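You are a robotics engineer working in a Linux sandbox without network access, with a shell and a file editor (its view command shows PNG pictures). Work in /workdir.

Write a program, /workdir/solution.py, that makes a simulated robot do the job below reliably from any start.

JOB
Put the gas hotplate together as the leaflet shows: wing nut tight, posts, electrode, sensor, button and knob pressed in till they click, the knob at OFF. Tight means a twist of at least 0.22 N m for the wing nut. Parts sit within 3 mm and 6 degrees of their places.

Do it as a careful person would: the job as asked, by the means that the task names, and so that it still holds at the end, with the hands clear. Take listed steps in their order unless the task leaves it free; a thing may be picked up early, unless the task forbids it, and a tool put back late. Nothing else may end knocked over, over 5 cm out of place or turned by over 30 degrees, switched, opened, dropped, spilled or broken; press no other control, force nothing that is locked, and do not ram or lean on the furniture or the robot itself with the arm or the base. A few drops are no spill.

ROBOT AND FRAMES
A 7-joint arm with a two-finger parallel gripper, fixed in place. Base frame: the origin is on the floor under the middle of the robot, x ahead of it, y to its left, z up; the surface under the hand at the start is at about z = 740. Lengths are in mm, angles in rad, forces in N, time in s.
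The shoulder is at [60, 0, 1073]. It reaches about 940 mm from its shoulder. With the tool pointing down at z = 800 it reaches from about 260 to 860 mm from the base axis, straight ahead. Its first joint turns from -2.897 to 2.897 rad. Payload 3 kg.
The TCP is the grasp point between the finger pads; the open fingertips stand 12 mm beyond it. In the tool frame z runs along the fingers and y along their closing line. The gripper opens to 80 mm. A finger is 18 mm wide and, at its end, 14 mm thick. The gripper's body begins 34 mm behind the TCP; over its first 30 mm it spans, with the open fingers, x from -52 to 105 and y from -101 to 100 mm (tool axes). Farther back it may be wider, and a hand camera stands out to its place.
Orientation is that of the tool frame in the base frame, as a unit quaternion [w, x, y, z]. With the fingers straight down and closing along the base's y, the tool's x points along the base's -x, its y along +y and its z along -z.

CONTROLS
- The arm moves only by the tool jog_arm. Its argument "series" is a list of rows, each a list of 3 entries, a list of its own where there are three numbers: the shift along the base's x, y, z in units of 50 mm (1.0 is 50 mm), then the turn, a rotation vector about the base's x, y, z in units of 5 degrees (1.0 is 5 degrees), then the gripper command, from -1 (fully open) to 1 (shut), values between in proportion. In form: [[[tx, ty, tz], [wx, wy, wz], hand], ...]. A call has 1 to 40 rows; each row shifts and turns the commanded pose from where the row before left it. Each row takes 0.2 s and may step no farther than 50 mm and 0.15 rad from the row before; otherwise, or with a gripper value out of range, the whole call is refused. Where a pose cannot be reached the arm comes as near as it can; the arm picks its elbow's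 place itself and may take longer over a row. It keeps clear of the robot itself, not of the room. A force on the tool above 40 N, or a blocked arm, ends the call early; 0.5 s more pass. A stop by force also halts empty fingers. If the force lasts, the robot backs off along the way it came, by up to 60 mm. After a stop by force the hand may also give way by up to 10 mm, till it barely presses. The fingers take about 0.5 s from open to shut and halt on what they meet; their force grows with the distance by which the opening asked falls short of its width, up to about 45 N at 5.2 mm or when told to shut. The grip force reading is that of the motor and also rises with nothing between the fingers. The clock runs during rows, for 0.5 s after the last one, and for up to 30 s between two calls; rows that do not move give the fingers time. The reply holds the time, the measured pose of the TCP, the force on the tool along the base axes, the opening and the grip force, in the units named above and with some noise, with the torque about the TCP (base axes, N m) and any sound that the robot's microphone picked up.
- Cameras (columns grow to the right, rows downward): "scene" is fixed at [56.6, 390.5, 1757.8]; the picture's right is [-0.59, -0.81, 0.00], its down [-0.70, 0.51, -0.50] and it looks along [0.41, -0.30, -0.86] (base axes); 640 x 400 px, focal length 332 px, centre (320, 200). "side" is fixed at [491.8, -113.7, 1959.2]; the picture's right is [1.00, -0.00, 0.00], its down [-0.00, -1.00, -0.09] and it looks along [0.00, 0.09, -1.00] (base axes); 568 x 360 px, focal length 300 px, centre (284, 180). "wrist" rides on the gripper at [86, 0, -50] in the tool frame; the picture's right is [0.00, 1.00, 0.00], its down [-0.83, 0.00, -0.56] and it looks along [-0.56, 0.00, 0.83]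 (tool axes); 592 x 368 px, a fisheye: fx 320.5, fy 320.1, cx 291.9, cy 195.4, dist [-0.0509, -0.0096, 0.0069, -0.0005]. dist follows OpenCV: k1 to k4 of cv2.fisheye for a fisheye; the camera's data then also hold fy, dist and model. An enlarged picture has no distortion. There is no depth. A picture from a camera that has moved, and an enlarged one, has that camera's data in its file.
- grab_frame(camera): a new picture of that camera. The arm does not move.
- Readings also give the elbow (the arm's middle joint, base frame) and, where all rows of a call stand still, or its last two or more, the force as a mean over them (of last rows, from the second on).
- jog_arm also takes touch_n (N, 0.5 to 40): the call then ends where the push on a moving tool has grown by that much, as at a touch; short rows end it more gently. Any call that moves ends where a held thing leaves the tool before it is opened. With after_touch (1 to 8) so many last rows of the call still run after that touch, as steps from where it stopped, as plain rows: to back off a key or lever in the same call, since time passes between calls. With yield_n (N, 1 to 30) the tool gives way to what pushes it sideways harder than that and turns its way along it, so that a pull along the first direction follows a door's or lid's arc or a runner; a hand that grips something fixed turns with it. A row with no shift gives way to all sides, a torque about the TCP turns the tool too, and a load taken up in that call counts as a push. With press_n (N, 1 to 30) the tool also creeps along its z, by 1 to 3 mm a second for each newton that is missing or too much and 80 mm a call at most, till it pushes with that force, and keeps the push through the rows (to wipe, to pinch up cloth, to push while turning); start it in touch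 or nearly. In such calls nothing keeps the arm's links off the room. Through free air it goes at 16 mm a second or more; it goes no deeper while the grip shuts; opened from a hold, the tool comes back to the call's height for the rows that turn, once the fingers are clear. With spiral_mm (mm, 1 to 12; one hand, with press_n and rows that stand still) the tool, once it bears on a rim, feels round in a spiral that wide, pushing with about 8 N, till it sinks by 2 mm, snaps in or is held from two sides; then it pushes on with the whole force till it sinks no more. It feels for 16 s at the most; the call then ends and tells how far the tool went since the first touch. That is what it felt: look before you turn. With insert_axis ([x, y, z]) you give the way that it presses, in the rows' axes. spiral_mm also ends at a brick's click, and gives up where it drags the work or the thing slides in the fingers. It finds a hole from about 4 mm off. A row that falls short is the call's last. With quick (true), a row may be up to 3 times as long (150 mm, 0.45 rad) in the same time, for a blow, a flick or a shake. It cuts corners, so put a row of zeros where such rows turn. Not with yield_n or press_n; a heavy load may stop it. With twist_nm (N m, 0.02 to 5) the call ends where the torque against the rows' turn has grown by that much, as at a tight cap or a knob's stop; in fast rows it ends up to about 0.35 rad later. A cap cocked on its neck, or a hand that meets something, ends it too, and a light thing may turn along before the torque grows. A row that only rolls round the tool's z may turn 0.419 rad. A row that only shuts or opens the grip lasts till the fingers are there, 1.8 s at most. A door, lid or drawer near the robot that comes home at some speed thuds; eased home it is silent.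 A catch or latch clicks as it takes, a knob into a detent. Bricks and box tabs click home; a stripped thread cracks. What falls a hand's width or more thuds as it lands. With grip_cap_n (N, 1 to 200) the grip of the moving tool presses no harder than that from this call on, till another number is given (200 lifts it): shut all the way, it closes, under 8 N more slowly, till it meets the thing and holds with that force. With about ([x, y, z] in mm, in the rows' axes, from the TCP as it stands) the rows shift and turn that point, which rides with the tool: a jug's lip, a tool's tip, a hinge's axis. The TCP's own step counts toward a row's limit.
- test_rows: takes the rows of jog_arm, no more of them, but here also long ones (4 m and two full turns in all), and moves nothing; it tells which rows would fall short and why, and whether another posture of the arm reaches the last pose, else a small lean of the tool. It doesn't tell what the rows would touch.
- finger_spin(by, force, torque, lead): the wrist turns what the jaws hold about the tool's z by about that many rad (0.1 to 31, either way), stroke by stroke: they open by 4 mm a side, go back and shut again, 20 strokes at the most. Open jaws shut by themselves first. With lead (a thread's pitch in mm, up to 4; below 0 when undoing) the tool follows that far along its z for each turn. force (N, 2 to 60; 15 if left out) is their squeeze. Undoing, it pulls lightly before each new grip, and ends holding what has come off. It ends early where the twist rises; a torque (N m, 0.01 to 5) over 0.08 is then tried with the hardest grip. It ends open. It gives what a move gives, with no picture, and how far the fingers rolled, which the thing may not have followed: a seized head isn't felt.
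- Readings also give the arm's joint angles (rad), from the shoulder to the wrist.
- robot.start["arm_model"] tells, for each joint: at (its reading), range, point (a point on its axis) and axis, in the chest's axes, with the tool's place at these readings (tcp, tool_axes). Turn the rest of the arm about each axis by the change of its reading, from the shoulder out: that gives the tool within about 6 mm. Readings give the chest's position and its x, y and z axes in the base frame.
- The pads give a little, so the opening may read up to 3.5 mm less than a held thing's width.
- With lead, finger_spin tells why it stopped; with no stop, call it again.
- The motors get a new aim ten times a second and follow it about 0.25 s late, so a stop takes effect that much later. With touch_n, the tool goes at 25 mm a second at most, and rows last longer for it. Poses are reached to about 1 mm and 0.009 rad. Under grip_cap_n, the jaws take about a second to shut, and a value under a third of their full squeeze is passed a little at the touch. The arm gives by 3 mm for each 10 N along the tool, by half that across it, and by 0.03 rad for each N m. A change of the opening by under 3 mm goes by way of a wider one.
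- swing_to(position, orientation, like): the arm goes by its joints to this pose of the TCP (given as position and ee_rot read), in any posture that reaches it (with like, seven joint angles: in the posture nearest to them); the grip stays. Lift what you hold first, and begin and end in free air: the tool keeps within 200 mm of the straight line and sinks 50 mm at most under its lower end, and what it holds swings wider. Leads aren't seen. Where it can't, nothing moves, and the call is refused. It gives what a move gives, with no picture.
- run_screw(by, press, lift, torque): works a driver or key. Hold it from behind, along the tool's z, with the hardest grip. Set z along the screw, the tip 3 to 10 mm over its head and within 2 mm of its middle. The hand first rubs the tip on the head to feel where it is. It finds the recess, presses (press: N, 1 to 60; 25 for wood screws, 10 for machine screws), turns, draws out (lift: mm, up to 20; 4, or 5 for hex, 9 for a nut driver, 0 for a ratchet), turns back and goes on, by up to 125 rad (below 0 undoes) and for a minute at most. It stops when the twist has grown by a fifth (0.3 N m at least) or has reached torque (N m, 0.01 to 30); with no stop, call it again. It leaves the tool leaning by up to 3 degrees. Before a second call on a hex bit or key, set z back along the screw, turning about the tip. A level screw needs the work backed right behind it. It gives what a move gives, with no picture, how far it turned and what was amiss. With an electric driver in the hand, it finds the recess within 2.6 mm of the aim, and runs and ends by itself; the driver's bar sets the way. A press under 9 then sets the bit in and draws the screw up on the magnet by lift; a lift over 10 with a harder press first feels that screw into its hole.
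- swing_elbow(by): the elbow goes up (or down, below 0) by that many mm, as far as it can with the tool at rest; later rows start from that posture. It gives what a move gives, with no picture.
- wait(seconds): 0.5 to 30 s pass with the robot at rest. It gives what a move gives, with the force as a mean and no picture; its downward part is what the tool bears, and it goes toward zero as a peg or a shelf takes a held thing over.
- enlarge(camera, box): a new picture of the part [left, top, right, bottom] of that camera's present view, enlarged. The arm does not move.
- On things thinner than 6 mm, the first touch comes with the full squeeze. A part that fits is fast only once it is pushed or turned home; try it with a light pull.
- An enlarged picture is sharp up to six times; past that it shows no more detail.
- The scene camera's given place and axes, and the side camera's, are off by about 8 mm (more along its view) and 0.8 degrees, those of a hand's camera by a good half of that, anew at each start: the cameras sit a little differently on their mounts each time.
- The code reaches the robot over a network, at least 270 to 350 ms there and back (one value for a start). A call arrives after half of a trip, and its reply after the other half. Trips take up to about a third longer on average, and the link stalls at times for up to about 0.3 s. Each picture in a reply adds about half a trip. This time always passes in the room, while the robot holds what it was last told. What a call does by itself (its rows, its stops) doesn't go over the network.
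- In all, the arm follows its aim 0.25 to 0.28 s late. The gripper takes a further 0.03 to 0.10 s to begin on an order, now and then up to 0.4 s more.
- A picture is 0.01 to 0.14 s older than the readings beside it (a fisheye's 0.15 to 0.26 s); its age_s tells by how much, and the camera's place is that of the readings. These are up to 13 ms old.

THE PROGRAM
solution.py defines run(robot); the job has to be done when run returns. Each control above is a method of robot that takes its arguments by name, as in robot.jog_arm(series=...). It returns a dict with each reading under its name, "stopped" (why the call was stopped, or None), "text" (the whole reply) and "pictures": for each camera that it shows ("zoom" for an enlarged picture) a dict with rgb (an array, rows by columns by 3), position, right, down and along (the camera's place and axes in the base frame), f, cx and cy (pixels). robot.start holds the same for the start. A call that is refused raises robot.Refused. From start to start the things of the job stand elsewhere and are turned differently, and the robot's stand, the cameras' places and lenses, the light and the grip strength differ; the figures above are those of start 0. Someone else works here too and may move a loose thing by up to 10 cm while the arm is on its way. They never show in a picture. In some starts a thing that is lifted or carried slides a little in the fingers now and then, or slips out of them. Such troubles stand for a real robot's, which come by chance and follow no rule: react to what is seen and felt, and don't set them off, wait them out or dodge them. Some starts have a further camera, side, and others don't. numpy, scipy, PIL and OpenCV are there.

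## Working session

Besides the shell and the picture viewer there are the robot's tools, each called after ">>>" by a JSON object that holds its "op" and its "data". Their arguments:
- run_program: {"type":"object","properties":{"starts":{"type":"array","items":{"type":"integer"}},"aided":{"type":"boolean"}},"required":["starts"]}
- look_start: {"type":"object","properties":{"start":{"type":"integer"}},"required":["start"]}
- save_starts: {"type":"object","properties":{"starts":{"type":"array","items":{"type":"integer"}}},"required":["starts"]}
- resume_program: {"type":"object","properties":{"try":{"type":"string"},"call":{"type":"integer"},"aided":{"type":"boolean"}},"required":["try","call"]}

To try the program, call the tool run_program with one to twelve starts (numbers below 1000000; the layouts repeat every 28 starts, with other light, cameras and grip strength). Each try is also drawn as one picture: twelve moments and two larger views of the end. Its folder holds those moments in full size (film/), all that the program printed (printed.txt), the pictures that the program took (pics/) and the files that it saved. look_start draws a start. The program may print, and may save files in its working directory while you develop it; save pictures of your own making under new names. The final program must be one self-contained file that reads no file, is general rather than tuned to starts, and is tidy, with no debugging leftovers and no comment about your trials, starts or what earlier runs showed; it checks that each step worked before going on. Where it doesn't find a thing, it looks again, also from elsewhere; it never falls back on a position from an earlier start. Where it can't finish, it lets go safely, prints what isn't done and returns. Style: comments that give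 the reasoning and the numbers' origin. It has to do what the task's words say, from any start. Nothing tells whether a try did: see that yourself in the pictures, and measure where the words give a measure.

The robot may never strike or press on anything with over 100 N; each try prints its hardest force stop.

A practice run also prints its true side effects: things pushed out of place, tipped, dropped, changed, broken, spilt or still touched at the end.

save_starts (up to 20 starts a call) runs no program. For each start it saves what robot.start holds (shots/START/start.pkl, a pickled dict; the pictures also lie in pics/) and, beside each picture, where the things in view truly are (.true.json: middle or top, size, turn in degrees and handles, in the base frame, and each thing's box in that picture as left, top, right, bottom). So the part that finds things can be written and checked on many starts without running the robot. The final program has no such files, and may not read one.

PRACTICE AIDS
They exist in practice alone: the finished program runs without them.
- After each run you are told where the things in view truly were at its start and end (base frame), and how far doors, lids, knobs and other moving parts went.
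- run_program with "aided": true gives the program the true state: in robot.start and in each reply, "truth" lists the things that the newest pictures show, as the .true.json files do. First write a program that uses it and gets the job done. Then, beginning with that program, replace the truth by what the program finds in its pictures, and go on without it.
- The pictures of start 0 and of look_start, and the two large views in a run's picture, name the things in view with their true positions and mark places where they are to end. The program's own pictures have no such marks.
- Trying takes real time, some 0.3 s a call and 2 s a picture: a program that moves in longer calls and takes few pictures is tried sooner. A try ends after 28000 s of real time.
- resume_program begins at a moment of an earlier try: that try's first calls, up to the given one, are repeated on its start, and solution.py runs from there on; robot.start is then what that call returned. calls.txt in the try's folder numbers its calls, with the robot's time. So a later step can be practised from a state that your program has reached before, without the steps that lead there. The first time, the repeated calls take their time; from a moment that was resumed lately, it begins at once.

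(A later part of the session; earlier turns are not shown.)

```bash
cd /workdir; cat dev/src/60_parts.py dev/src/65_fallen.py
```

```text
# ---------------------------------------------------------------- the parts
# A part's frame lies on the table under its middle, as the part stands at the start.

class Kind:
    """What a part that stands upright looks like, and the room that it takes."""

    def __init__(self, name, solid, shape, tint, marks, outline=None, details=None, guess_turns=(0,), faint=False):
        self.name = name
        self.solid = solid  # points on its surface
        self.shape = shape  # a level outline to search for
        self.tint = tint
        self.marks = marks  # tint, points with more of it, points with less, least contrast, turns to try
        self.outline = outline or (lambda eye: shape)
        self.details = details  # an outline and its tint, which fix the turn exactly
        self.guess_turns = guess_turns
        self.faint = faint  # its outline melts into its shadow, so the details have to place it as well
        self.radius = length(solid[:, :2]).max()
        self.middle = np.array([0, 0, shape[0, 2]])

    def guesses(self, view, centre, reach, heading):
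        cell = 2.0 if self.radius < 60 else 4.0
        return spot(view, self.shape, self.tint, heading + np.array(self.guess_turns), centre, reach, cell)

    def refine(self, views, guess, slack=FLAT):
        """The pose near a guess, and a score that is over 0.3 or so if this part is there."""
        pose, support = fit(views, self.outline, guess, slack, tint=self.tint)
        tint, more, less, least, turns = self.marks
        poses = np.array([pose @ turn(Z, yaw) for yaw in turns])
        contrasts = mean_shade(views, carry(poses, more), tint) - mean_shade(views, carry(poses, less), tint)
        contrasts = np.nan_to_num(contrasts)
        pose = poses[contrasts.argmax()]
        if self.details:
            slack = (2, 2, 0.01, 0.01, 0.01, 10) if self.faint else (0.3, 0.3, 0.01, 0.01, 0.01, 5)
            pose, sharp = fit(views, lambda eye: self.details[0], pose, slack,
                              FINE[2 if self.radius > 100 or self.faint else 3:], self.details[1])
            support = (support + sharp) / 2 if self.faint else support
        return pose, support * np.clip(contrasts.max() / least, 0, 1) ** 2


def mean_shade(views, points, tint):
    """The mean tint of each set of points over all views that show them (nan: none does)."""
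    shown = [view.colours(points) for view in views]
    count = sum(seen.sum(-1) for _, seen in shown)
    return sum((hues @ tint * seen).sum(-1) for hues, seen in shown) / np.where(count > 0, count, np.nan)


def ring(radius, z, count=12):
    return circle(0, 0, z, radius, count)[:, :3]


def around(outline, count):
    return np.vstack([placed(turn(Z, 360 / count * k), outline) for k in range(count)])


def block_silhouette(half_length, half_width, height):
    """A block on the table: the foot of each side that faces the eye, the top of the others."""
    def outline(eye):
        top, foot = (rectangle(-half_length, half_length, -half_width, half_width, z, 14) for z in (height, 0))
        facing = np.cross(top[:, 3:], eye - top[:, :3])[:, 2] < 0
        return np.where(facing[:, None], foot, top)
    return outline


def knob_outline(eye):
    """The skirt's edge and the top's, each where it stands out beyond the other."""
    discs = (17.9, 2), (15.1, 21)
    parts = []
    for (radius, z), (other_radius, other_z) in zip(discs, discs[::-1]):
        rim = circle(0, 0, z, radius, 30)
        there = rim[:, :3] + (eye - rim[:, :3]) * (other_z - z) / (eye[2] - z)
        parts.append(rim[length(there[:, :2]) > other_radius + 0.5])
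    return np.vstack(parts)


HUB_HOLES = around(circle(21, 0, 27.5, 5, 8), 6)
HUB = Kind("hub", column(29.5, 0, 28), circle(0, 0, 27.5, 29, 40), GREY,
           (-BRIGHT, around(circle(21, 0, 27.5, 2, 4), 6)[:, :3], ring(21, 27.5, 6), 0.25, range(0, 60, 3)),
           details=(np.vstack([HUB_HOLES, polygon([(*polar(11.5, 30 + 60 * k), 27.5) for k in range(6)], 4)]), None))
COVER = Kind("cover", column(29, 0, 11), circle(0, 0, 10.3, 28.6, 40), GREY,
             (DARK, ring(18, 11), ring(42, 0), 0.25, [0]), details=(circle(0, 0, 10.6, 5.3, 12), None))
NUT_OUTLINE = around(np.vstack([circle(0, 0, 8, 9, 8, 30, 150), segment((11, -2, 15), (18, -2, 15), 4),
                                segment((18, 2, 15), (11, 2, 15), 4)]), 2)
NUT = Kind("wing nut", np.vstack([column(9, 0, 10), shell((-20, -2, 5), (20, 2, 19), 1.4)]),
           circle(0, 0, 8, 9.5, 24), BRASS,
           (BRASS, around(segment((12, 0, 15), (18, 0, 15), 4), 2)[:, :3], ring(17, 5), 0.2, range(0, 180, 3)),
           details=(np.vstack([NUT_OUTLINE, circle(0, 0, 10, 4.2, 12)]), None))
BUTTON = Kind("button", column(9, 0, 16), circle(0, 0, 10, 10, 24), RED,
              (RED, ring(4, 16), ring(22, 0), 0.35, [0]), lambda eye: silhouette(eye, 9, 0, 15.5))
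KNOB = Kind("knob", np.vstack([column(18, 0, 5), column(15, 0, 22)]), circle(0, 0, 18, 16, 30), DARK,
            (BRIGHT, segment((4, 0, 22), (12, 0, 22), 5)[:, :3], ring(8, 22), 0.4, range(0, 360, 2)),
            knob_outline, (rectangle(1.5, 13.5, -1.2, 1.2, 22.2, 6), BRIGHT), faint=True)
# Pegs stand 12 or 14 mm deep in their rack, whose top is 22 mm above the table.
POST = Kind("post", column(8, 10, 86), circle(0, 0, 85, 6, 20), GREY,
            (GREY, ring(2.5, 86, 6), ring(20, 22), 0.2, [0]), lambda eye: silhouette(eye, 7.6, 60, 83, False),
            (circle(0, 0, 86, 5, 16), None))
ELECTRODE = Kind("electrode", np.vstack([column(6.3, 8, 54), column(1.5, 54, 63)]),
                 circle(0, 0, 45, 6.5, 20), STEEL, (STEEL, ring(3.5, 48, 6), ring(20, 22), 0.4, [0]),
                 lambda eye: silhouette(eye, 6.3, 22, 51))
SENSOR = Kind("sensor", np.vstack([column(5.7, 8, 50), column(2, 50, 64)]),
              circle(0, 0, 40, 6, 20), RED, (RED, ring(4, 40, 6), ring(20, 22), 0.15, [0]),
              lambda eye: silhouette(eye, 5.7, 22, 45))
PEGS = (POST, ELECTRODE, SENSOR)
RACK_PLACES = ((SENSOR, -90), (ELECTRODE, -45), (POST, 0), (POST, 45), (POST, 90))
RACK = Kind("rack", shell((-116, -25, 21), (116, 25, 22), 1.4), rectangle(-116, 116, -26, 26, 17, 30), WARM,
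            (GREY, np.array([(-45, 0, 45), (0, 0, 85), (45, 0, 85), (90, 0, 85)]),
             np.array([(-90, 0, 38), (-110, 0, 22), (-70, 0, 22)]), 0.35, (0, 180)),
            block_silhouette(115, 25, 22), guess_turns=range(0, 180, 4))
RAILS = [((-133, y - 5, 21), (133, y + 5, 22)) for y in (-40.4, 18)]
TRAY = Kind("tray", np.vstack([shell(*box, 1.4) for box in RAILS + [((-137, -60, 7), (137, 60, 8))]]),
            rectangle(-137, 137, -60, 60, 7, 30), WARM,
            (BRIGHT, np.vstack([shell((-120, y, 22), (120, y, 22), 10) for y in (-40.4, 18)]),
             np.vstack([shell((-120, y, 8), (120, y, 8), 10) for y in (-50, -30, 8, 28)]), 0.08, (0, 180)),
            block_silhouette(136.5, 59.5, 8), guess_turns=range(0, 180, 4))
PLATE_TOP, PLATE_SEAT = 14.0, 92.0  # its thickness, and how far it is raised when on the posts
HANDLES = around(rectangle(151.5, 207.5, -12.4, 12.4, 20, 6), 2)
PLATE = Kind("plate", np.vstack([column(140.5, 13, PLATE_TOP)] + [
                 shell((x - 34, -12, 23), (x + 34, 12, 24), 1.4) for x in (-174, 174)]),
             circle(0, 0, 10, 140.2, 120), DARK,
             (WARM, around(rectangle(158, 202, -10, 10, 22), 2)[:, :3],
              around(rectangle(158, 214, -19, 19, 10), 2)[:, :3], 0.1, range(180)),
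             details=(HANDLES, WARM))
# The leaflet leans back from its foot: an A3 sheet, 0.56 mm back for each mm up.
SHEET = np.array([(0, 214, 0), (0, -214, 0), (146, -214, 260), (146, 214, 260)], float)
LEAFLET = Kind("leaflet", shell((0, -216, 0), (298, 216, 0), 1.4) @ [[0.49, 0, 0.87], [0, 1, 0], [0, 0, 1]],
               np.vstack([segment((30, 214, 2), (0, 214, 2), 20), segment((0, 214, 2), (0, -214, 2), 80),
                          segment((0, -214, 2), (30, -214, 2), 20)]), GREY,
               (BRIGHT, shell((5, -200, 9), (5, 200, 9), 20), shell((-20, -200, 0), (-20, 200, 0), 20), 0.3, [0]),
               lambda eye: polygon(SHEET * [0.6, 1, 0.6], 24)[np.r_[:48, 72:96]], guess_turns=range(-40, 41, 2))


class Arm:
    """A burner arm. Its frame is at the bar's middle: x runs away from the spigot, z to the ports."""
    name = "burner arm"
    HALF = np.array([49.0, 7.0, 6.0])
    SPIGOT = move(-42.5, 0, -6) @ turn(X, 180)
    spigot = carry(SPIGOT, column(4, 0, 11))
    solid = np.vstack([shell(-HALF, HALF, 1.4), spigot])
    radius, middle = 50.0, np.zeros(3)
    PORTS = np.vstack([circle(x, y, 5.7, 0.95, 4) for x in np.linspace(-26, 42, 12) for y in (-2.25, 2.25)])

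    @staticmethod
    def uppermost(pose):
        """The roll about x (0, 90, 180 or 270) that takes z to the face that looks up."""
        return round(np.degrees(np.arctan2(-pose[2, 1], pose[2, 2])) / 90) % 4 * 90

    @staticmethod
    def half_height(roll):
        return 7.0 if roll % 180 else 6.0

    def levelled(self, pose):
        """The pose rolled till its uppermost face is level across, as level fingers will hold it."""
        top = pose @ turn(X, self.uppermost(pose))
        return pose @ turn(X, -np.degrees(np.arctan2(top[2, 1], top[2, 2])))

    def fit_face(self, views, pose, slack, sigmas=(8, 6, 4, 2.5, 1.5, 1, 0.7)):
        """The sides mirror the table, so only the top stands out; its sheen ends 2.3 mm down the edges."""
        roll = self.uppermost(pose)
        high = self.half_height(roll)
        face = placed(turn(X, roll), rectangle(-48.5, 48.5, high - 12.9, 12.9 - high, high - 2.3, 12))
        return fit(views, lambda eye: face, pose, slack, sigmas, STEEL)

    def fit_ports(self, views, pose):
        return fit(views, lambda eye: self.PORTS, pose, (2, 2, 3, 5, 3, 2), (3, 2, 1.5, 1, 0.7, 0.7), -BRIGHT)

    def lies_at(self, views, pose):
        """Do an arm's ports show just there?"""
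        found, support = self.fit_ports(views, pose)
        shift, spin = difference(found, pose)
        return support > 0.4 and length(shift) < 2.5 and length(spin) < 5

    def guesses(self, view, centre, reach, heading):
        """An arm's top may be 12 to 34 mm above the table: the guesses slide along the line of sight."""
        shape = rectangle(-48, 48, -6, 6, 18, 40)[np.r_[:40, 40:80:2, 80:120, 120:160:2]]
        found = []
        for score, pose in spot(view, shape, STEEL, heading + np.arange(0, 180, 5), centre, reach):
            top = carry(pose, (0, 0, 18))
            sight = (view.pose[:3, 3] - top) / (view.pose[2, 3] - top[2])
            found += [(score, upright(*(top + sight * (z - 18) - 4 * Z), yaw_of(pose))) for z in (12, 29)]
        return found

    def refine(self, views, guess):
        """Fits the top face, then tells by the ports or the spigot which way round the arm lies."""
        pose, support = self.fit_face(views, guess, (9, 9, 9, 0.01, 12, 12))
        roll = self.uppermost(pose)
        top = self.levelled(pose) @ turn(X, roll) @ move(z=self.half_height(roll))
        inside, outside = (carry(top, [(x, side * y, -2) for x in range(-40, 41, 10) for side in (-1, 1)])
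                           for y in (3, 14))
        contrast = mean_shade(views, inside, STEEL) - mean_shade(views, outside, STEEL)
        support *= np.clip(np.nan_to_num(contrast) / 0.07, 0, 1) * max(view.colours(inside)[1].mean() for view in views)
        ends = [top, top @ turn(Z, 180)]
        pose, ports = max((self.fit_ports(views, end @ move(z=-6)) for end in ends), key=lambda f: f[1])
        if ports > 0.45:
            return self.levelled(pose), support
        ways = [end @ move(z=-self.half_height(roll)) @ turn(X, -roll) for end in ends for roll in (90, 180, 270)]
        ways += [way @ move(-9) for way in ways[1::3]]  # a spigot on top may have passed for the bar's end
        pose = max(ways, key=lambda way: self.brass(views, way))
        pose = self.fit_face(views, pose, (3, 1, 1, 0.01, 1, 1), (3, 2, 1, 0.7))[0]
        # A rail of the tray has much the same outline, but neither ports nor brass.
        return pose, support * np.clip(0.4 + self.brass(views, pose) / 0.15, 0.4, 1)

    def brass(self, views, pose):
        """How clearly brass shows where the spigot should."""
        spots = carry(self.SPIGOT, np.vstack([ring(1.5, z, 3) for z in (3, 6, 9)]))
        signs = []
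        for view in views:
            shown = spots[~behind_box(carry(inverse(pose), view.pose[:3, 3]), spots, -self.HALF, self.HALF)]
            if len(shown):
                here, beside = (mean_shade([view], carry(pose, shown + shift), BRASS) for shift in (0, 14 * X))
                signs.append(np.nan_to_num(here - beside))
        return np.mean(signs or [0])


ARM = Arm()


# ---------------------------------------------------------------- parts that have fallen

def lathe(*profile):
    """A round piece, from pairs of a radius and a height."""
    return np.array([ring(radius, z, 20) for radius, z in profile])


def slab(x0, x1, half_width, z0, z1):
    return np.array([[(x, y, z) for y in (-half_width, half_width) for z in (z0, z1)] for x in (x0, x1)], float)


def contour(pieces, eye):
    """The outline that convex pieces show together, as seen from the eye."""
    ahead = unit(pieces[0].mean(0) - eye)
    right = unit(np.cross(ahead, (0.3, 0.5, 0.81)))

    def flat(points):
        return np.float32(1000 * (points - eye) @ np.c_[right, np.cross(right, ahead)] / ((points - eye) @ ahead)[:, None])

    hulls = [piece[cv2.convexHull(flat(piece), returnPoints=False)[:, 0]] for piece in pieces]
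    rows = []
    for hull in hulls:
        sides = np.roll(hull, -1, 0) - hull
        spans = length(flat(hull + sides) - flat(hull))
        ends = np.cumsum(spans)
        along = np.arange(2, ends[-1], 2500 / length(hull[0] - eye))  # a point every 2.5 mm
        k = np.searchsorted(ends, along)
        points = hull[k] + (1 - (ends[k] - along) / spans[k])[:, None] * sides[k]
        others = [flat(other) for other in hulls if other is not hull]
        outside = [all(cv2.pointPolygonTest(other, pixel, True) < -1.5 for other in others)
                   for pixel in flat(points).tolist()]
        rows.append(np.hstack([points, unit(sides[k])])[outside])
    return np.vstack(rows)


class Body:
    """A part as a few convex pieces, for finding it in any attitude and on any ground."""

    def __init__(self, pieces, core, thickness, tints, rests, width, holds=(16,), spin=0, bore=False):
        self.core = np.array(core, float)  # points deep inside, which show its colour from every side
        self.middle = self.core.mean(0)
        self.pieces = [piece.reshape(-1, 3) for piece in pieces]
        ribs = [np.linspace(piece[0], piece[-1], 7)[1:-1, ::len(piece[0]) // 4] for piece in pieces]
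        self.skin = np.vstack([piece[::1 + len(piece) // 30] for piece in self.pieces]
                              + [rib.reshape(-1, 3) for rib in ribs])
        self.thickness = thickness
        self.tints = tints  # a second one is for dark ground, where it stands out in another way than on wood
        self.rests = rests  # the tilts at which it lies on level ground
        self.width, self.holds = width, holds  # the width read when it is held across its axis, and where along that
        self.spin = spin  # how it is turned about its axis when it lies
        self.bore = bore  # its ends are alike, but for a hole in the underside

    def likeness(self, views, centre, tint):
        """A function that rates sets of points by how much a thing of this size and tint stands out there."""
        maps = []
        for view in views:
            size = self.thickness * view.lens["f"] / length(centre - view.pose[:3, 3])
            shown = np.float32(view.open)
            inner, outer = (cv2.GaussianBlur(view.hues @ tint * shown, (0, 0), share * size)
                            / (cv2.GaussianBlur(shown, (0, 0), share * size) + 1e-3) for share in (0.4, 1.6))
            maps.append(np.tanh((inner - outer) * shown / 0.25))

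        def rate(points):
            batches = np.array_split(points, len(points) // 30000 + 1)
            values = np.array([np.concatenate([view.sample(image, view.project(batch)) for batch in batches])
                               for view, image in zip(views, maps)])
            return (values.mean(0) + values.min(0)).mean(1) / 2
        return rate

    def dropped(self, ground, states):
        """Poses for rows of x, y, yaw and tilt, each let down till it touches the ground."""
        poses = np.tile(np.eye(4), (len(states), 1, 1))
        angles = np.c_[states[:, 2:], np.full(len(states), self.spin)]
        poses[:, :3, :3] = Rotation.from_euler("ZYZ", angles, True).as_matrix()
        poses[:, :2, 3] = states[:, :2] - (poses[:, :3, :3] @ self.middle)[:, :2]
        skin = carry(poses, self.skin)
        poses[:, 2, 3] = (ground.under(skin) - skin[..., 2]).max(1)
        return poses

    def likely_states(self, rate, ground, places):
        """Random states at the likeliest places, improved step by step; the best few that differ.

        Each way of resting is searched by itself, and so are all other tilts: colour alone hardly tells them apart.
        """
        def score(states):
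            return rate(carry(self.dropped(ground, states), self.core))

        places = places[np.argsort((places[:, 2] < ground.under(places)) - rate(places[:, None]))[:3000], :2]
        count, likely = 6 * len(places), []
        for rest in (*self.rests, None):
            tilts = np.random.uniform(0, 90, count) if rest is None else np.full(count, rest)
            states = np.c_[np.repeat(places, 6, 0), np.random.rand(count) * 360, tilts]
            states = states[np.argsort(-score(states))[:200]]
            for spread in np.geomspace(1, 0.15, 20):
                noise = np.random.normal(0, spread, (7, *states.shape)) * (5, 5, 15, 10 * (rest is None))
                noise[0] = 0
                scores = score((states + noise).reshape(-1, 4)).reshape(7, -1)
                states = states + noise[scores.argmax(0), np.arange(len(states))]
            states = states[np.argsort(-scores.max(0))]
            axes, picks = self.dropped(ground, states)[:, :3, 2], []
            for k, state in enumerate(states):
                if all(length(state[:2] - states[j, :2]) > 12 or axes[k] @ axes[j] < 0.8 for j in picks):
                    picks.append(k)
            likely += list(states[picks[:5]])
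            if rest in (90, None) and self.thickness < 20:  # the core does not tell the ends apart
                likely += list(states[picks[:4]] * (1, 1, 1, -1) + (0, 0, 180, 180))
            if rest in (90, 95) and np.ptp(self.core, axis=0).max() < 2 * self.thickness:  # nor a stubby part's heading
                likely += [states[0] + (0, 0, yaw, 0) for yaw in range(30, 360, 30)]
        return np.array(likely)

    def settle(self, views, guess, slack, tint):
        """Fits the outline from a guess. Any long edge matches one flank, so the worse flank counts most."""
        frame = move(*carry(guess, self.middle))
        pieces = [carry(inverse(frame) @ guess, piece) for piece in self.pieces]
        sigmas = np.geomspace(5 + self.thickness / 8, 0.7, 6 + int(self.thickness / 25))
        fitted, support = fit(views, partial(contour, pieces), frame, slack, sigmas, tint)
        along = guess[:3, :3] @ (self.core[-1] - self.core[0])

        def flank(side, eye):
            rows = contour(pieces, eye)
            return rows[side * rows[:, 3:] @ along > 0]

        worse = min(fit(views, partial(flank, side), fitted, [0.01] * 6, [1], tint)[1] for side in (1, -1))
        return fitted @ inverse(frame) @ guess, (support + 2 * worse) / 3

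    def right_way_up(self, views, pose):
        """The pose or its reverse: whichever has the underside where a dark hole shows."""
        def darkness(pose):
            facing = [view for view in views if unit(carry(inverse(pose), view.pose[:3, 3]))[2] < -0.1]
            if not facing:
                return 0.15  # a hole gives 0.3 or more, a closed end next to nothing
            return mean_shade(facing, carry(pose, ring(7, 0)), BRIGHT) - mean_shade(facing, carry(pose, ring(2, 0)), BRIGHT)

        return max(pose, pose @ move(*2 * self.middle) @ turn(X, 180), key=darkness)

    def find(self, views, ground, dark, centre, reach, seats):
        """Scores and poses near centre, the best first; it may also have dropped into one of the seats.

        dark holds the middles of the drum and the plate, where the second tint is tried as well.
        """
        places = np.random.uniform((*centre[:2] - reach, TABLE + 4), (*centre[:2] + reach, TABLE + 110), (200000, 3))
        found = []
        for tint, zone in zip(self.tints, (places, places[length(places[:, None, :2] - dark).min(1) < 125])):
            if len(zone) < 3000:
                break
            rate = self.likeness(views, centre, tint)
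            states = self.likely_states(rate, ground, zone)
            guesses = [(pose, 1.0, (6, 6, 0.2, 0.3, 0.3, 15)) if tilt in self.rests
                       else (pose, 0.8, (6, 6, 3, 6, 6, 15))
                       for pose, tilt in zip(self.dropped(ground, states), states[:, 3])]
            guesses += [(move(z=up) @ seat, 1.15, (2, 2, 3, 3, 3, 15)) for seat in seats for up in (1, 7)
                        if length((carry(seat, self.middle) - centre)[:2]) < reach]
            for guess, prior, slack in guesses:
                pose, support = self.settle(views, guess, slack, tint)
                pose = self.right_way_up(views, pose) if self.bore else pose
                found.append((prior * support * np.clip(rate(carry(pose, self.core)[None])[0] / 0.3, 0, 1), pose))
        return sorted(found, key=lambda f: -f[0])


BODIES = {
    POST: Body([lathe((4, 10), (4, 22)), lathe((7.8, 22), (7.8, 79), (5, 86))],
               np.linspace(26 * Z, 82 * Z, 10), 7.8, (STEEL, 2 * BRIGHT), (90,), 15.6, (65, 50)),
    ELECTRODE: Body([lathe((3, 8), (3, 22)), lathe((6.3, 22), (6.3, 51), (3.5, 54)), lathe((1.2, 54), (1.2, 63))],
                    np.linspace(25 * Z, 51 * Z, 8), 6.3, [GREY / 2 + BRIGHT], (90,), 12.0, (48, 40)),
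    SENSOR: Body([lathe((2.3, 8), (2.3, 22)), lathe((5.7, 22), (5.7, 44), (3, 47))],
                 np.linspace(24 * Z, 44 * Z, 8), 5.7, [RED], (90,), 10.8, (43, 37)),
    BUTTON: Body([lathe((9, 0), (9, 15.5))], ring(4, 7.75, 6), 9, [RED], (0, 90, 180), 18.0, bore=True),
    KNOB: Body([lathe((18, 0), (18, 6)), lathe((16, 6), (16, 19), (15, 21.5))], ring(9, 10, 8), 17, (DARK, GREY),
               (0, 95, 180), 35.8),
    NUT: Body([lathe((9, 0), (9, 10)), slab(8, 19.5, 2, 4, 18), slab(-19.5, -8, 2, 4, 18)],
              [(side * x, y * side, z) for side in (1, -1) for x, y, z in ((16, 0, 13), (12, 0, 9), (6, 0, 5), (0, 6, 5))],
              5, [BRASS], (0, 90, 129), 38.0, spin=90),
    HUB: Body([lathe((29.3, 0), (29.3, 27.5))], ring(17, 14, 10), 25, (DARK, GREY), (0, 90), 58.3),
    COVER: Body([lathe((28.8, 0), (28.8, 10.5))], ring(17, 6, 10), 25, (DARK, GREY), (0,), 57.3),
    ARM: Body([slab(-48.5, 48.5, 6.5, -5.5, 5.5)], np.linspace(-44 * X, 44 * X, 12), 7, (STEEL, 2 * BRIGHT), (0, 90), 12.4),
    PLATE: Body([lathe((133, 0), (140, 6), (140, 14)), slab(140, 207, 12, 6, 24), slab(-207, -140, 12, 6, 24)],
                ring(105, 14, 16), 100, [DARK], (0,), 22.0)}
```

```bash
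cd /workdir; cat dev/src/85_steps.py dev/src/90_run.py
```

```text
# ---------------------------------------------------------------- the leaflet's steps

# How each pressed part is held: the TCP's height on it and the width read. Then how far it is raised
# from its place at the start to its seat, and how far above that it first meets its socket or stem.
Fit = namedtuple("Fit", "height width raised entry")
PRESSED = {ELECTRODE: Fit(46, 12.0, 19.8, 15), SENSOR: Fit(43, 10.8, 19.8, 15), POST: Fit(75, 15.6, 14.0, 13),
           BUTTON: Fit(17, 18.0, 60.3, 13), KNOB: Fit(15, 35.8, 60.2, 13)}
PEG_LEANS = (0, 10, -10, 20, -20, 30, -30)
HANDLE_WIDTH = 22.0
ARM_WIDTHS = {0: 12.8, 90: 12.0, 180: 12.8, 270: 12.0}  # as read between the pads, by the face that is up


def arm_grips(roll, leans, places, tips=(0,)):
    """Grips from the side of one face, leaning along the bar; the fingertips stop short of the far face.

    Tipping the hand sideways lifts one end of its body over the drum's rim.
    """
    return [(turn(X, roll + tip) @ move(place, 0, tip_depth(lean) - ARM.half_height(roll) + short + abs(tip) / 3)
             @ pointing_down(yaw, lean), abs(lean) / 30 + abs(place) / 40 + (short - 2) / 2 + abs(tip) / 4)
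            for short in (2, 5) for place in places for yaw in (0, 180) for lean in leans for tip in tips]


class Assembly:
    def __init__(self, robot):
        self.hand = Hand(robot)
        self.eye = Eye(self.hand)
        self.scene = Scene(self.hand, self.eye)
        self.mover = Mover(self.hand, self.eye, self.scene)

    def look_round(self):
        self.scene.find_drum()
        self.scene.calibrate()
        self.scene.survey()

    def ready(self, kind, seats):
        """The next loose part of a kind, set on its feet if it has fallen over."""
        for _ in range(5):
            part = self.scene.locate(kind, seats)
            if tilt_of(part.pose) < 15:
                return part
            self.set_upright(part)
        raise Trouble(f"the {kind.name} does not stay upright")

    def turning_grips(self, part, heading):
        """Grips across the axis of a part that has tipped toward this heading; the pads stay off the ground."""
        body, tilt = BODIES[part.kind], tilt_of(part.pose)
        spin = turn(Z, body.spin)
        part.pose = move(*carry(part.pose, body.middle)) @ turn(Z, heading) @ turn(Y, tilt) @ spin @ move(*-body.middle)
        skin = carry(part.pose, body.skin)
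        ground, grips = max(skin[:, 2].min(), np.median(self.scene.map(but=part).under(skin))), []
        for hold in body.holds:
            level = inverse(spin) @ move(z=hold) @ turn(Y, -tilt)
            room = (part.pose @ level)[2, 3] - ground
            grips += [(level @ move(z=max(tip_depth(lean) + 1.5 - room, 0)) @ pointing_down(yaw, lean), abs(lean) / 50)
                      for yaw in (0, 180) for lean in range(-50, 51, 10)]
        return grips

    def set_upright(self, part):
        """Turns a part about the level line between the pads: the hand leans one way, then the other.

        One that is upside down is just laid on its side, and one that is hemmed in is taken to where there is room.
        """
        mover, body = self.mover, BODIES[part.kind]
        spin, tilt = turn(Z, body.spin), tilt_of(part.pose)
        heading = np.degrees(np.arctan2(part.pose[1, 2], part.pose[0, 2]))
        grips = self.turning_grips(part, heading)

        def resting(place, tilts):
            poses = [turn(Y, tilt) @ spin @ move(*-body.middle) for tilt in tilts]
            poses = [move(z=6 - carry(pose, body.skin)[:, 2].min()) @ pose for pose in poses]
            return np.concatenate([any_way_round(place, 30) @ pose for pose in poses])

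        if part.kind in PEGS:  # it stands only in its hole
            transfer = mover.plan(part, grips, body.width, any_way_round(self.scene.homes[part.kind]) @ spin)
            if transfer:
                if not mover.insert(mover.fetch(part, transfer, body.width, 20), (3, 5)):
                    raise Trouble(f"the {part.kind.name} does not go into the rack")
                return mover.let_go(transfer.target, body.width)
            beds = resting(self.scene.loose(PLATE)[0].pose @ move(z=PLATE_TOP), (90,))
            transfer = (mover.plan(part, grips, body.width, beds) or mover.plan_askew(part, body.width, beds, 0)
                        or mover.arrange(part, grips, body.width, beds))
        else:  # let go at a tilt of up to 25 degrees, it falls on its feet
            targets = resting(self.scene.clearing(part), (0, 12, 24, 90, 105, tilt))
            tolls = np.repeat((0, 0.5, 2, 15, 16, 30), 12)
            if tilt > 170:  # it can be taken from any side
                def cost(heading):
                    transfer = mover.plan(part, self.turning_grips(part, heading), body.width, targets, tolls)
                    return transfer.cost if transfer else np.inf

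                grips = self.turning_grips(part, min(range(0, 180, 15), key=cost))
            transfer = mover.arrange(part, grips, body.width, targets, tolls)
        mover.lower(mover.fetch(part, transfer, body.width, 10), 1.5, beyond=8, step=1.5)
        mover.let_go(move(z=-6) @ transfer.target, body.width, rough=True)

    def is_seated(self, part, seats):
        """A part that has slipped out of the fingers over its seat may have dropped right into it."""
        for seat in seats:
            shift, spin = difference(seat, part.pose)
            if length(shift[:2]) < 3 and abs(shift[2]) < 3 and length(spin) < 12:
                part.pose, part.fitted = seat, True
        return part.fitted

    def fit_hub(self):
        """The hub's hexagon has its corners between the holes; the holes must face the saddles."""
        mover, seats = self.mover, any_way_round(self.scene.drum @ upright(0, 0, 22, 30), 60)
        hub = self.ready(HUB, seats[:1])
        if self.is_seated(hub, seats):
            return
        # The palm would meet the stud, so the hub is held by its top and drops the last 3 mm.
        transfer = mover.arrange(hub, grips_from_above(31), 58.3, move(z=7) @ seats)
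        goal = move(z=-4) @ mover.fetch(hub, transfer, 58.3, 66)
        # The hexagon is 10 mm high.
        if mover.lower(goal, 4, beyond=0, step=3) > 3 and mover.lower(goal, 8, beyond=0) > 3:
            if mover.feel_for_hole(goal, 6) > 3:
                raise Trouble("the hub does not go onto the hexagon")
        mover.let_go(move(z=-7) @ transfer.target, 58.3, fitted=True)

    def free_seats(self):
        taken = [arm.centre for arm in self.scene.all(ARM) if arm.fitted]
        return np.array([seat for seat in self.scene.arm_seats()
                         if all(length(seat[:3, 3] - centre) > 20 for centre in taken)])

    def urgency(self, arm):
        """First an arm that has fallen or is on the plate, which has to be free for the others; then the nearest."""
        return not arm.fallen, not self.on_plate(arm), arm.put_off, not arm.rough, length(arm.centre[:2])

    def fit_arms(self, count):
        """Seats arms till there are that many in the drum."""
        if any(arm.fallen for arm in self.scene.all(ARM)):
            self.scene.check_arms()
        while len(self.free_seats()) > 6 - count:
            self.scene.locate(PLATE)
            self.fit_arm()
            self.scene.check_arms()
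            if any(arm.fallen for arm in self.scene.all(ARM)):
                raise Trouble("an arm does not lie in its seat")

    def fit_arm(self):
        """Brings one arm to a seat, by way of the plate where it has to be turned over.

        Level fingers cannot roll a bar that lies on the table. So it is taken with the hand leaning
        along it, stood on its end on the plate, taken again from the side of its ports and laid down.
        """
        mover, purpose = self.mover, None
        for _ in range(12):
            if purpose != "stand":
                arm = self.scene.locate(ARM, order=self.urgency)
            purpose, transfer, width = self.plan_arm(arm)
            if purpose is None:
                arm.put_off += 1
                continue
            if purpose == "drag":
                mover.drag(arm, transfer)
                continue
            if purpose == "seat":
                goal = mover.fetch(arm, transfer, width, 40)  # high enough to clear the stud, should it have slid
                if not mover.insert(goal, (4, 7, 10)):
                    raise Trouble("the spigot does not go into the hub")
                return mover.let_go(transfer.target, width, fitted=True)
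            goal = mover.fetch(arm, transfer, width, 12)
            # One that has swung down in the fingers meets the plate early, and is pushed level again.
            if mover.lower(goal, 1.5, beyond=8, step=1.5) > 14 and purpose == "bed":
                mover.lower(goal, 7, beyond=0, step=2)
            mover.let_go(transfer.target, width + 14)
        raise Trouble("the arm cannot be brought to its seat")

    def plan_arm(self, arm):
        """The next move of an arm: to a seat, onto its end, or just to where there is room."""
        plan, roll = self.mover.plan, ARM.uppermost(arm.pose)
        if abs(arm.pose[2, 0]) > 0.9:  # it may slide along while it hangs upright, so it is measured again
            return "bed", plan(arm, self.standing_grips(arm.pose), ARM_WIDTHS[0], self.beds(0)), ARM_WIDTHS[0]
        grips = arm_grips(roll, (0, 12, -12, 24, -24, 35, -35, 45, -45), range(-22 if roll else -33, 34, 11),
                          (0, 5, -5, 10, -10) if arm.rough else (0,))
        width, options = ARM_WIDTHS[roll], []

        def best():
            return min((option for option in options if option[1]), key=lambda o: o[1].cost, default=(None, None))

        def wanting(cost):
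            return best()[1] is None or best()[1].cost > cost

        if roll == 0:
            options.append(("seat", plan(arm, grips, width, self.free_seats())))
        elif arm.flat:
            options.append(("stand", plan(arm, grips, width, *self.stands(arm))))
        # One more move is worth about as much as working near a joint's end or close to other things.
        if wanting(6) and not (self.on_plate(arm) and best()[1]):
            options.append(("bed", plan(arm, grips, width, self.beds(roll), 5)))
        others = [other for other in self.scene.loose(ARM) if other is not arm]
        if wanting(10) and not (arm.put_off or arm.rough or self.on_plate(arm)) and others:
            return None, None, width  # there may be more room once the others are gone
        if wanting(10) and not self.on_plate(arm):
            options.append(("drag", self.mover.plan_drag(arm, grips, width, self.beds(roll), 5)))
        if wanting(30):
            options.append(("bed", self.mover.plan_askew(arm, width, self.beds(roll), 6)))
        return *best(), width

    def on_plate(self, arm):
        return length(arm.centre - self.scene.loose(PLATE)[0].centre) < 130

    def beds(self, roll):
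        """An arm lying on the plate; ports up, it rests on its spigot and its far end."""
        rest = move(z=11.5) @ turn(Y, 6.6) if roll == 0 else move(z=ARM.half_height(roll)) @ turn(X, -roll)
        plate = self.scene.loose(PLATE)[0].pose
        return any_way_round(plate @ move(z=PLATE_TOP), 20) @ rest

    @staticmethod
    def standing_grips(pose):
        """Grips on the upper half of a standing arm, from the side of its ports and a little above."""
        up = np.sign(pose[2, 0])
        grips = arm_grips(0, (-25, 25, -35, 35, -45, 45), (16 * up,))
        return [(grip, cost) for grip, cost in grips[:len(grips) // 2] if (pose @ grip)[2, 2] < 0]

    def stands(self, arm):
        """An arm on either end on the plate, each with the cost of taking it from there and laying it down."""
        world, plate = self.scene.map(but=arm), self.scene.loose(PLATE)[0]
        spot = upright(*plate.pose[:2, 3], TABLE + PLATE_TOP + 49, yaw_of(self.scene.drum)) @ move(-40)
        stands, costs = [], []
        for end in (90, -90):
            poses = any_way_round(spot) @ turn(Y, end)
            best = np.inf
            for grip, cost in self.standing_grips(poses[0]):
                onward = self.hand.rate(world, self.beds(0) @ grip, 22)[1].min()
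                best = np.minimum(best, self.hand.rate(world, poses @ grip, 22)[1] + cost + onward)
            stands += list(poses[np.isfinite(best)])
            costs += list(best[np.isfinite(best)])
        if not stands:
            raise Trouble("there is no room to stand an arm on the plate")
        return np.array(stands), np.array(costs) - min(costs)

    def fit_cover(self):
        mover, seats = self.mover, any_way_round(self.scene.drum @ move(z=62.5))
        cover = self.ready(COVER, seats[:1])
        if self.is_seated(cover, seats):
            return
        transfer = mover.arrange(cover, grips_from_above(15), 57.3, seats)
        goal = mover.fetch(cover, transfer, 57.3, 30)
        if not mover.insert(goal, (4, 7, 10)):
            raise Trouble("the cover does not go down on the arms")
        mover.let_go(transfer.target, 57.3, fitted=True)

    def fit_nut(self):
        """The nut is held by its body, set on the stud and spun down until it turns too hard."""
        mover, hand, seats = self.mover, self.hand, any_way_round(self.scene.drum @ move(z=73.5))
        nut = self.ready(NUT, move(z=6) @ seats[:12:2])
        transfer = mover.arrange(nut, grips_from_above(14, (0, 180)), 16.6, seats)
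        goal = mover.fetch(nut, transfer, 16.6, 22)
        # The thread takes hold 9 mm above the cover; 5 mm higher, the nut would stand on the stud's tip.
        gap = mover.lower(goal, 3, beyond=-6, step=1.5)
        if gap > 12.5:
            gap = mover.feel_for_hole(goal, 4)
        if not 6.5 < gap < 12 + SLIDE:
            raise Trouble("the wing nut does not meet the stud")
        hand.load = None
        for _ in range(7):  # a call makes about 3 mm
            stopped = hand.note(hand.robot.finger_spin(by=25, force=20, torque=0.35, lead=1.25))["stopped"]
            hand.aim, hand.opening = hand.pose, hand.width
            travel = gap - (hand.pose[2, 3] - goal[2, 3])
            # The strokes slip at about 0.3 N m, and say so; otherwise the twist has reached the 0.35 asked for.
            slipped = re.search(r"about ([\d.]+) N m", stopped or "")
            if stopped and travel > 4 and (float(slipped[1]) > 0.24 if slipped else "torque" in stopped):
                return mover.let_go(transfer.target, 30, fitted=True)
            if travel > 14 and not stopped:
                raise Trouble("the wing nut does not take the thread")
        mover.let_go(transfer.target, 30, fitted=True)
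        raise Stuck("the wing nut does not come tight on the cover")

    def plan_press(self, part, place):
        how = PRESSED[part.kind]
        seat = self.scene.drum @ move(*place, how.raised)
        # The knob's pointer runs along its x, and OFF is printed on the side away from the drum.
        targets = (seat @ turn(Z, 180))[None] if part.kind is KNOB else any_way_round(seat)
        return self.mover.arrange(part, grips_from_above(how.height, leans=PEG_LEANS), how.width, targets)

    def press_in(self, kind, place):
        how = PRESSED[kind]
        part = self.ready(kind, [self.scene.drum @ move(*place, how.raised)])
        transfer = self.plan_press(part, place)
        self.press_home(part, transfer, self.mover.fetch(part, transfer, how.width, how.entry + 6))

    def press_home(self, part, transfer, goal):
        """Presses the held part into its socket or onto its stem, a little harder each time, till it clicks."""
        mover, hand, kind = self.mover, self.hand, part.kind
        clicks = hand.clicks
        for force in (5, 8, 10):
            gap = mover.lower(goal, force, beyond=2 + force / 3, step=1.5)
            if gap > SLIDE + 2 and hand.clicks <= clicks:
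                gap = mover.feel_for_hole(goal, force)
                goal = move(*(hand.pose - goal)[:2, 3]) @ goal
            if hand.clicks > clicks:
                break
        if hand.clicks <= clicks and gap > SLIDE + 2:
            raise Trouble(f"the {kind.name} does not go in")
        mover.let_go(transfer.target, PRESSED[kind].width, fitted=True)
        if not self.press_from_above([part.top], clicks + 1):
            part.fitted, part.fallen = False, True
            raise Trouble(f"the {kind.name} does not click")
        self.scene.check_drum()

    def press_from_above(self, tops, clicks):
        """Presses on these places with the fingertips till that many parts have clicked; True if they have."""
        for force, top in product((10, 14, 20), tops):
            if self.hand.clicks < clicks:
                self.mover.feel_height(top, force)
        return self.hand.clicks >= clicks

    def check_clicks(self):
        """A knock can undo a click. Those parts that can still be got at are then pressed again."""
        pressed = [part for part in self.scene.parts if part.kind in PRESSED]
        tops = [part.top for part in pressed]
        if self.scene.all(PLATE)[0].fitted:
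            tops = self.plate_tops() + [part.top for part in pressed if part.kind not in PEGS]
        if not self.press_from_above(tops, len(pressed)):
            raise Stuck("a part was heard to pop out, and does not click in again")

    def fit_knob(self):
        """Fits the knob and looks at its pointer. Twisting a skewed one undoes its click, so it is pressed again."""
        mover, scene = self.mover, self.scene
        if not any(knob.fitted for knob in scene.all(KNOB)):
            self.press_in(KNOB, VALVE_SHAFT)
        knob = scene.all(KNOB)[0]
        for _ in range(3):
            pose, score = KNOB.refine(scene.close_views(knob), knob.pose)
            if score < FOUND or abs(wrapped(yaw_of(pose) - yaw_of(scene.drum) - 180)) < 4.5:
                return
            knob.pose, knob.fitted = pose, False
            transfer = self.plan_press(knob, VALVE_SHAFT)
            mover.grasp(knob, transfer, PRESSED[KNOB].width)
            goal = transfer.target @ mover.grip
            self.hand.reach(transfer.target @ turn(Z, 10) @ mover.grip, goal, step=3)
            self.press_home(knob, transfer, goal)
        raise Stuck("the knob does not point to OFF")

    def plate_path(self, plate):
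        """Poses of the plate from the table to the posts, with its +x handle in the hand; and step sizes.

        It weighs 10 N, and the pads hold only a quarter of the moment that it has about a handle. So it
        goes like a wheelbarrow: tipped up on the other handle, drawn to the nearest post, levered over
        that, and slid on till the ring on its underside can drop round all three posts.
        """
        frame = self.scene.drum @ turn(Z, -90)

        def tipped(pose, tilt):
            pose = pose @ move(-203, 0, 11) @ turn(Y, -tilt) @ move(203, 0, -11)
            feet = carry(pose, [(-133, 0, 0), (-203, 0, 11)])[:, 2] - (0, 5)  # the ring, the handle's rounded end
            return move(z=TABLE - feet.min()) @ pose

        def on_post(tilt, contact):
            return frame @ move(-107, 0, 100) @ turn(Y, -tilt) @ move(-contact, 0, -6)

        # At 14 degrees the handle is above the drum's rim; from then on the underside stays 25 mm over the post.
        found, plate = plate, self.scene.homes[PLATE]
        if plate[:3, 0] @ frame[:3, 0] < 0:
            plate = plate @ turn(Z, 180)
        path = [(tipped(plate, tilt), 10) for tilt in (0, 5, 14)]
        for share, tilt, place in ((0.4, 21, -275), (0.9, 28, -150), (1, 36, -85)):
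            shift, spin = difference(frame @ move(place), plate)
            aside = (1 - share) * (shift @ frame[:3, 1])
            path.append((tipped(frame @ move(place, -aside) @ turn(Z, (share - 1) * spin[2]), tilt), 12))
        # At 36 degrees the underside clears the drum's rim and meets the post 34 mm behind its middle.
        path += [(on_post(36, -34.5), 6)] + [(on_post(tilt, -30), 6) for tilt in (30, 23, 16, 9)]
        path += [(on_post(9, -107), 5), (on_post(4, -107), 2), (on_post(0, -107), 2)]
        # If it has slipped out of the fingers on the way, it goes on from the nearest of these poses that lifts it.
        ends = np.array([200 * X, -200 * X])
        apart = [length(carry(pose, ends) - carry(found, ends)).sum()
                 + 1000 * (carry(pose, ends)[0, 2] < carry(found, ends)[0, 2] + 5) for pose, _ in path]
        return [(found, 6)] + path[np.argmin(apart):]

    def take_plate(self, plate, path):
        """Grips the +x handle in the way that lets the arm follow the whole path most easily."""
        hand, world = self.hand, self.scene.map()
        grips = np.array([move(place) @ grip for place in (180, 192)
                          for grip, _ in grips_from_above(14, (0, 180), range(-30, 31, 10))])
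        starts, costs = hand.rate(world, plate.pose @ grips, 34)
        q, worst = starts, np.zeros(len(grips))
        for pose in path:
            q, solved = hand.kin.solve(pose @ grips, q, 20, 0.1)
            worst = np.maximum(worst, np.where(solved, hand.kin.strain(q), np.inf))
        k = (costs + worst + (grips[:, 0, 3] - 180) / 12).argmin()
        if np.isinf(costs[k] + worst[k]):
            raise Trouble("the hand has no room to take the plate")
        pose = plate.pose @ grips[k]
        opening = self.mover.room_to_open(world, pose, HANDLE_WIDTH + 3)
        self.mover.grasp(plate, Transfer(0, grips[k], pose, starts[k], None, None, opening), HANDLE_WIDTH)

    def fit_plate(self):
        scene, hand, mover = self.scene, self.hand, self.mover
        if not any(plate.fitted for plate in scene.all(PLATE)):
            plate = scene.locate(PLATE)
            if plate.pose[:3, 0] @ scene.drum[:3, 1] > 0:
                plate.pose = plate.pose @ turn(Z, 180)
            path = self.plate_path(plate.pose)
            self.take_plate(plate, [pose for pose, _ in path])
            for done, (pose, step) in enumerate(path):
                if not hand.go(pose @ mover.grip, step=step):
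                    hand.go(*(pose @ mover.grip for pose, _ in path[done::-1]), step=8)
                    mover.let_go(path[0][0], HANDLE_WIDTH)
                    raise Trouble("the plate was stopped on its way")
            mover.let_go(path[-1][0], HANDLE_WIDTH, fitted=True)
        self.centre_plate(scene.all(PLATE)[0])

    def centre_plate(self, plate):
        """The ring leaves some play, and may have come down on a post: looks, corrects, and feels."""
        scene, mover = self.scene, self.mover
        for _ in range(4):
            seat = scene.check_plate(plate)
            shift, spin = difference(seat, plate.pose)
            centred = length(shift[:2]) < 1.8 and abs(spin[2]) < 3
            if centred and all(abs(mover.feel_height(top)) < 2.5 for top in self.plate_tops()):
                return
            self.take_plate(plate, [seat])
            self.hand.go(seat @ mover.grip, step=1, settle=2)
            mover.let_go(seat, HANDLE_WIDTH, fitted=True)
        raise Trouble("the plate does not settle on the posts")

    def plate_tops(self):
        """Where the seated plate's top is, over each post."""
        return [self.scene.drum @ move(*socket, PLATE_SEAT + PLATE_TOP) for socket in POST_SOCKETS]


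def leaflet_steps(job):
    steps = [("survey", job.look_round), ("hub", job.fit_hub)]
    steps += [(f"burner arm {count}", partial(job.fit_arms, count)) for count in range(1, 7)]
    steps += [("cover", job.fit_cover), ("wing nut", job.fit_nut)]
    pressed = [(ELECTRODE, WHITE_SOCKET), (SENSOR, COPPER_SOCKET), *((POST, socket) for socket in POST_SOCKETS),
               (BUTTON, SPARK_STEM)]
    steps += [(kind.name, partial(job.press_in, kind, place)) for kind, place in pressed]
    return steps + [("knob", job.fit_knob), ("clicks", job.check_clicks),
                    ("plate", job.fit_plate), ("clicks under the plate", job.check_clicks)]


def achieve(job, name, step):
    for attempt in range(12):
        try:
            if attempt and job.scene.homes:  # whatever went wrong may have shifted the drum
                job.scene.check_drum()
            step()
            print(f"{name}: done")
            return True
        except Exception as trouble:  # whatever it is, the hand has to let go safely
            print(f"{name}: {trouble}")
            job.mover.recover()
            if isinstance(trouble, Stuck):
                break
    return False


def run(robot):
    job = Assembly(robot)
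    steps = leaflet_steps(job)
    while steps and achieve(job, *steps[0]):
        del steps[0]
    job.hand.rise(100)
    if steps:
        print("Not done:", ", ".join(name for name, _ in steps))
```

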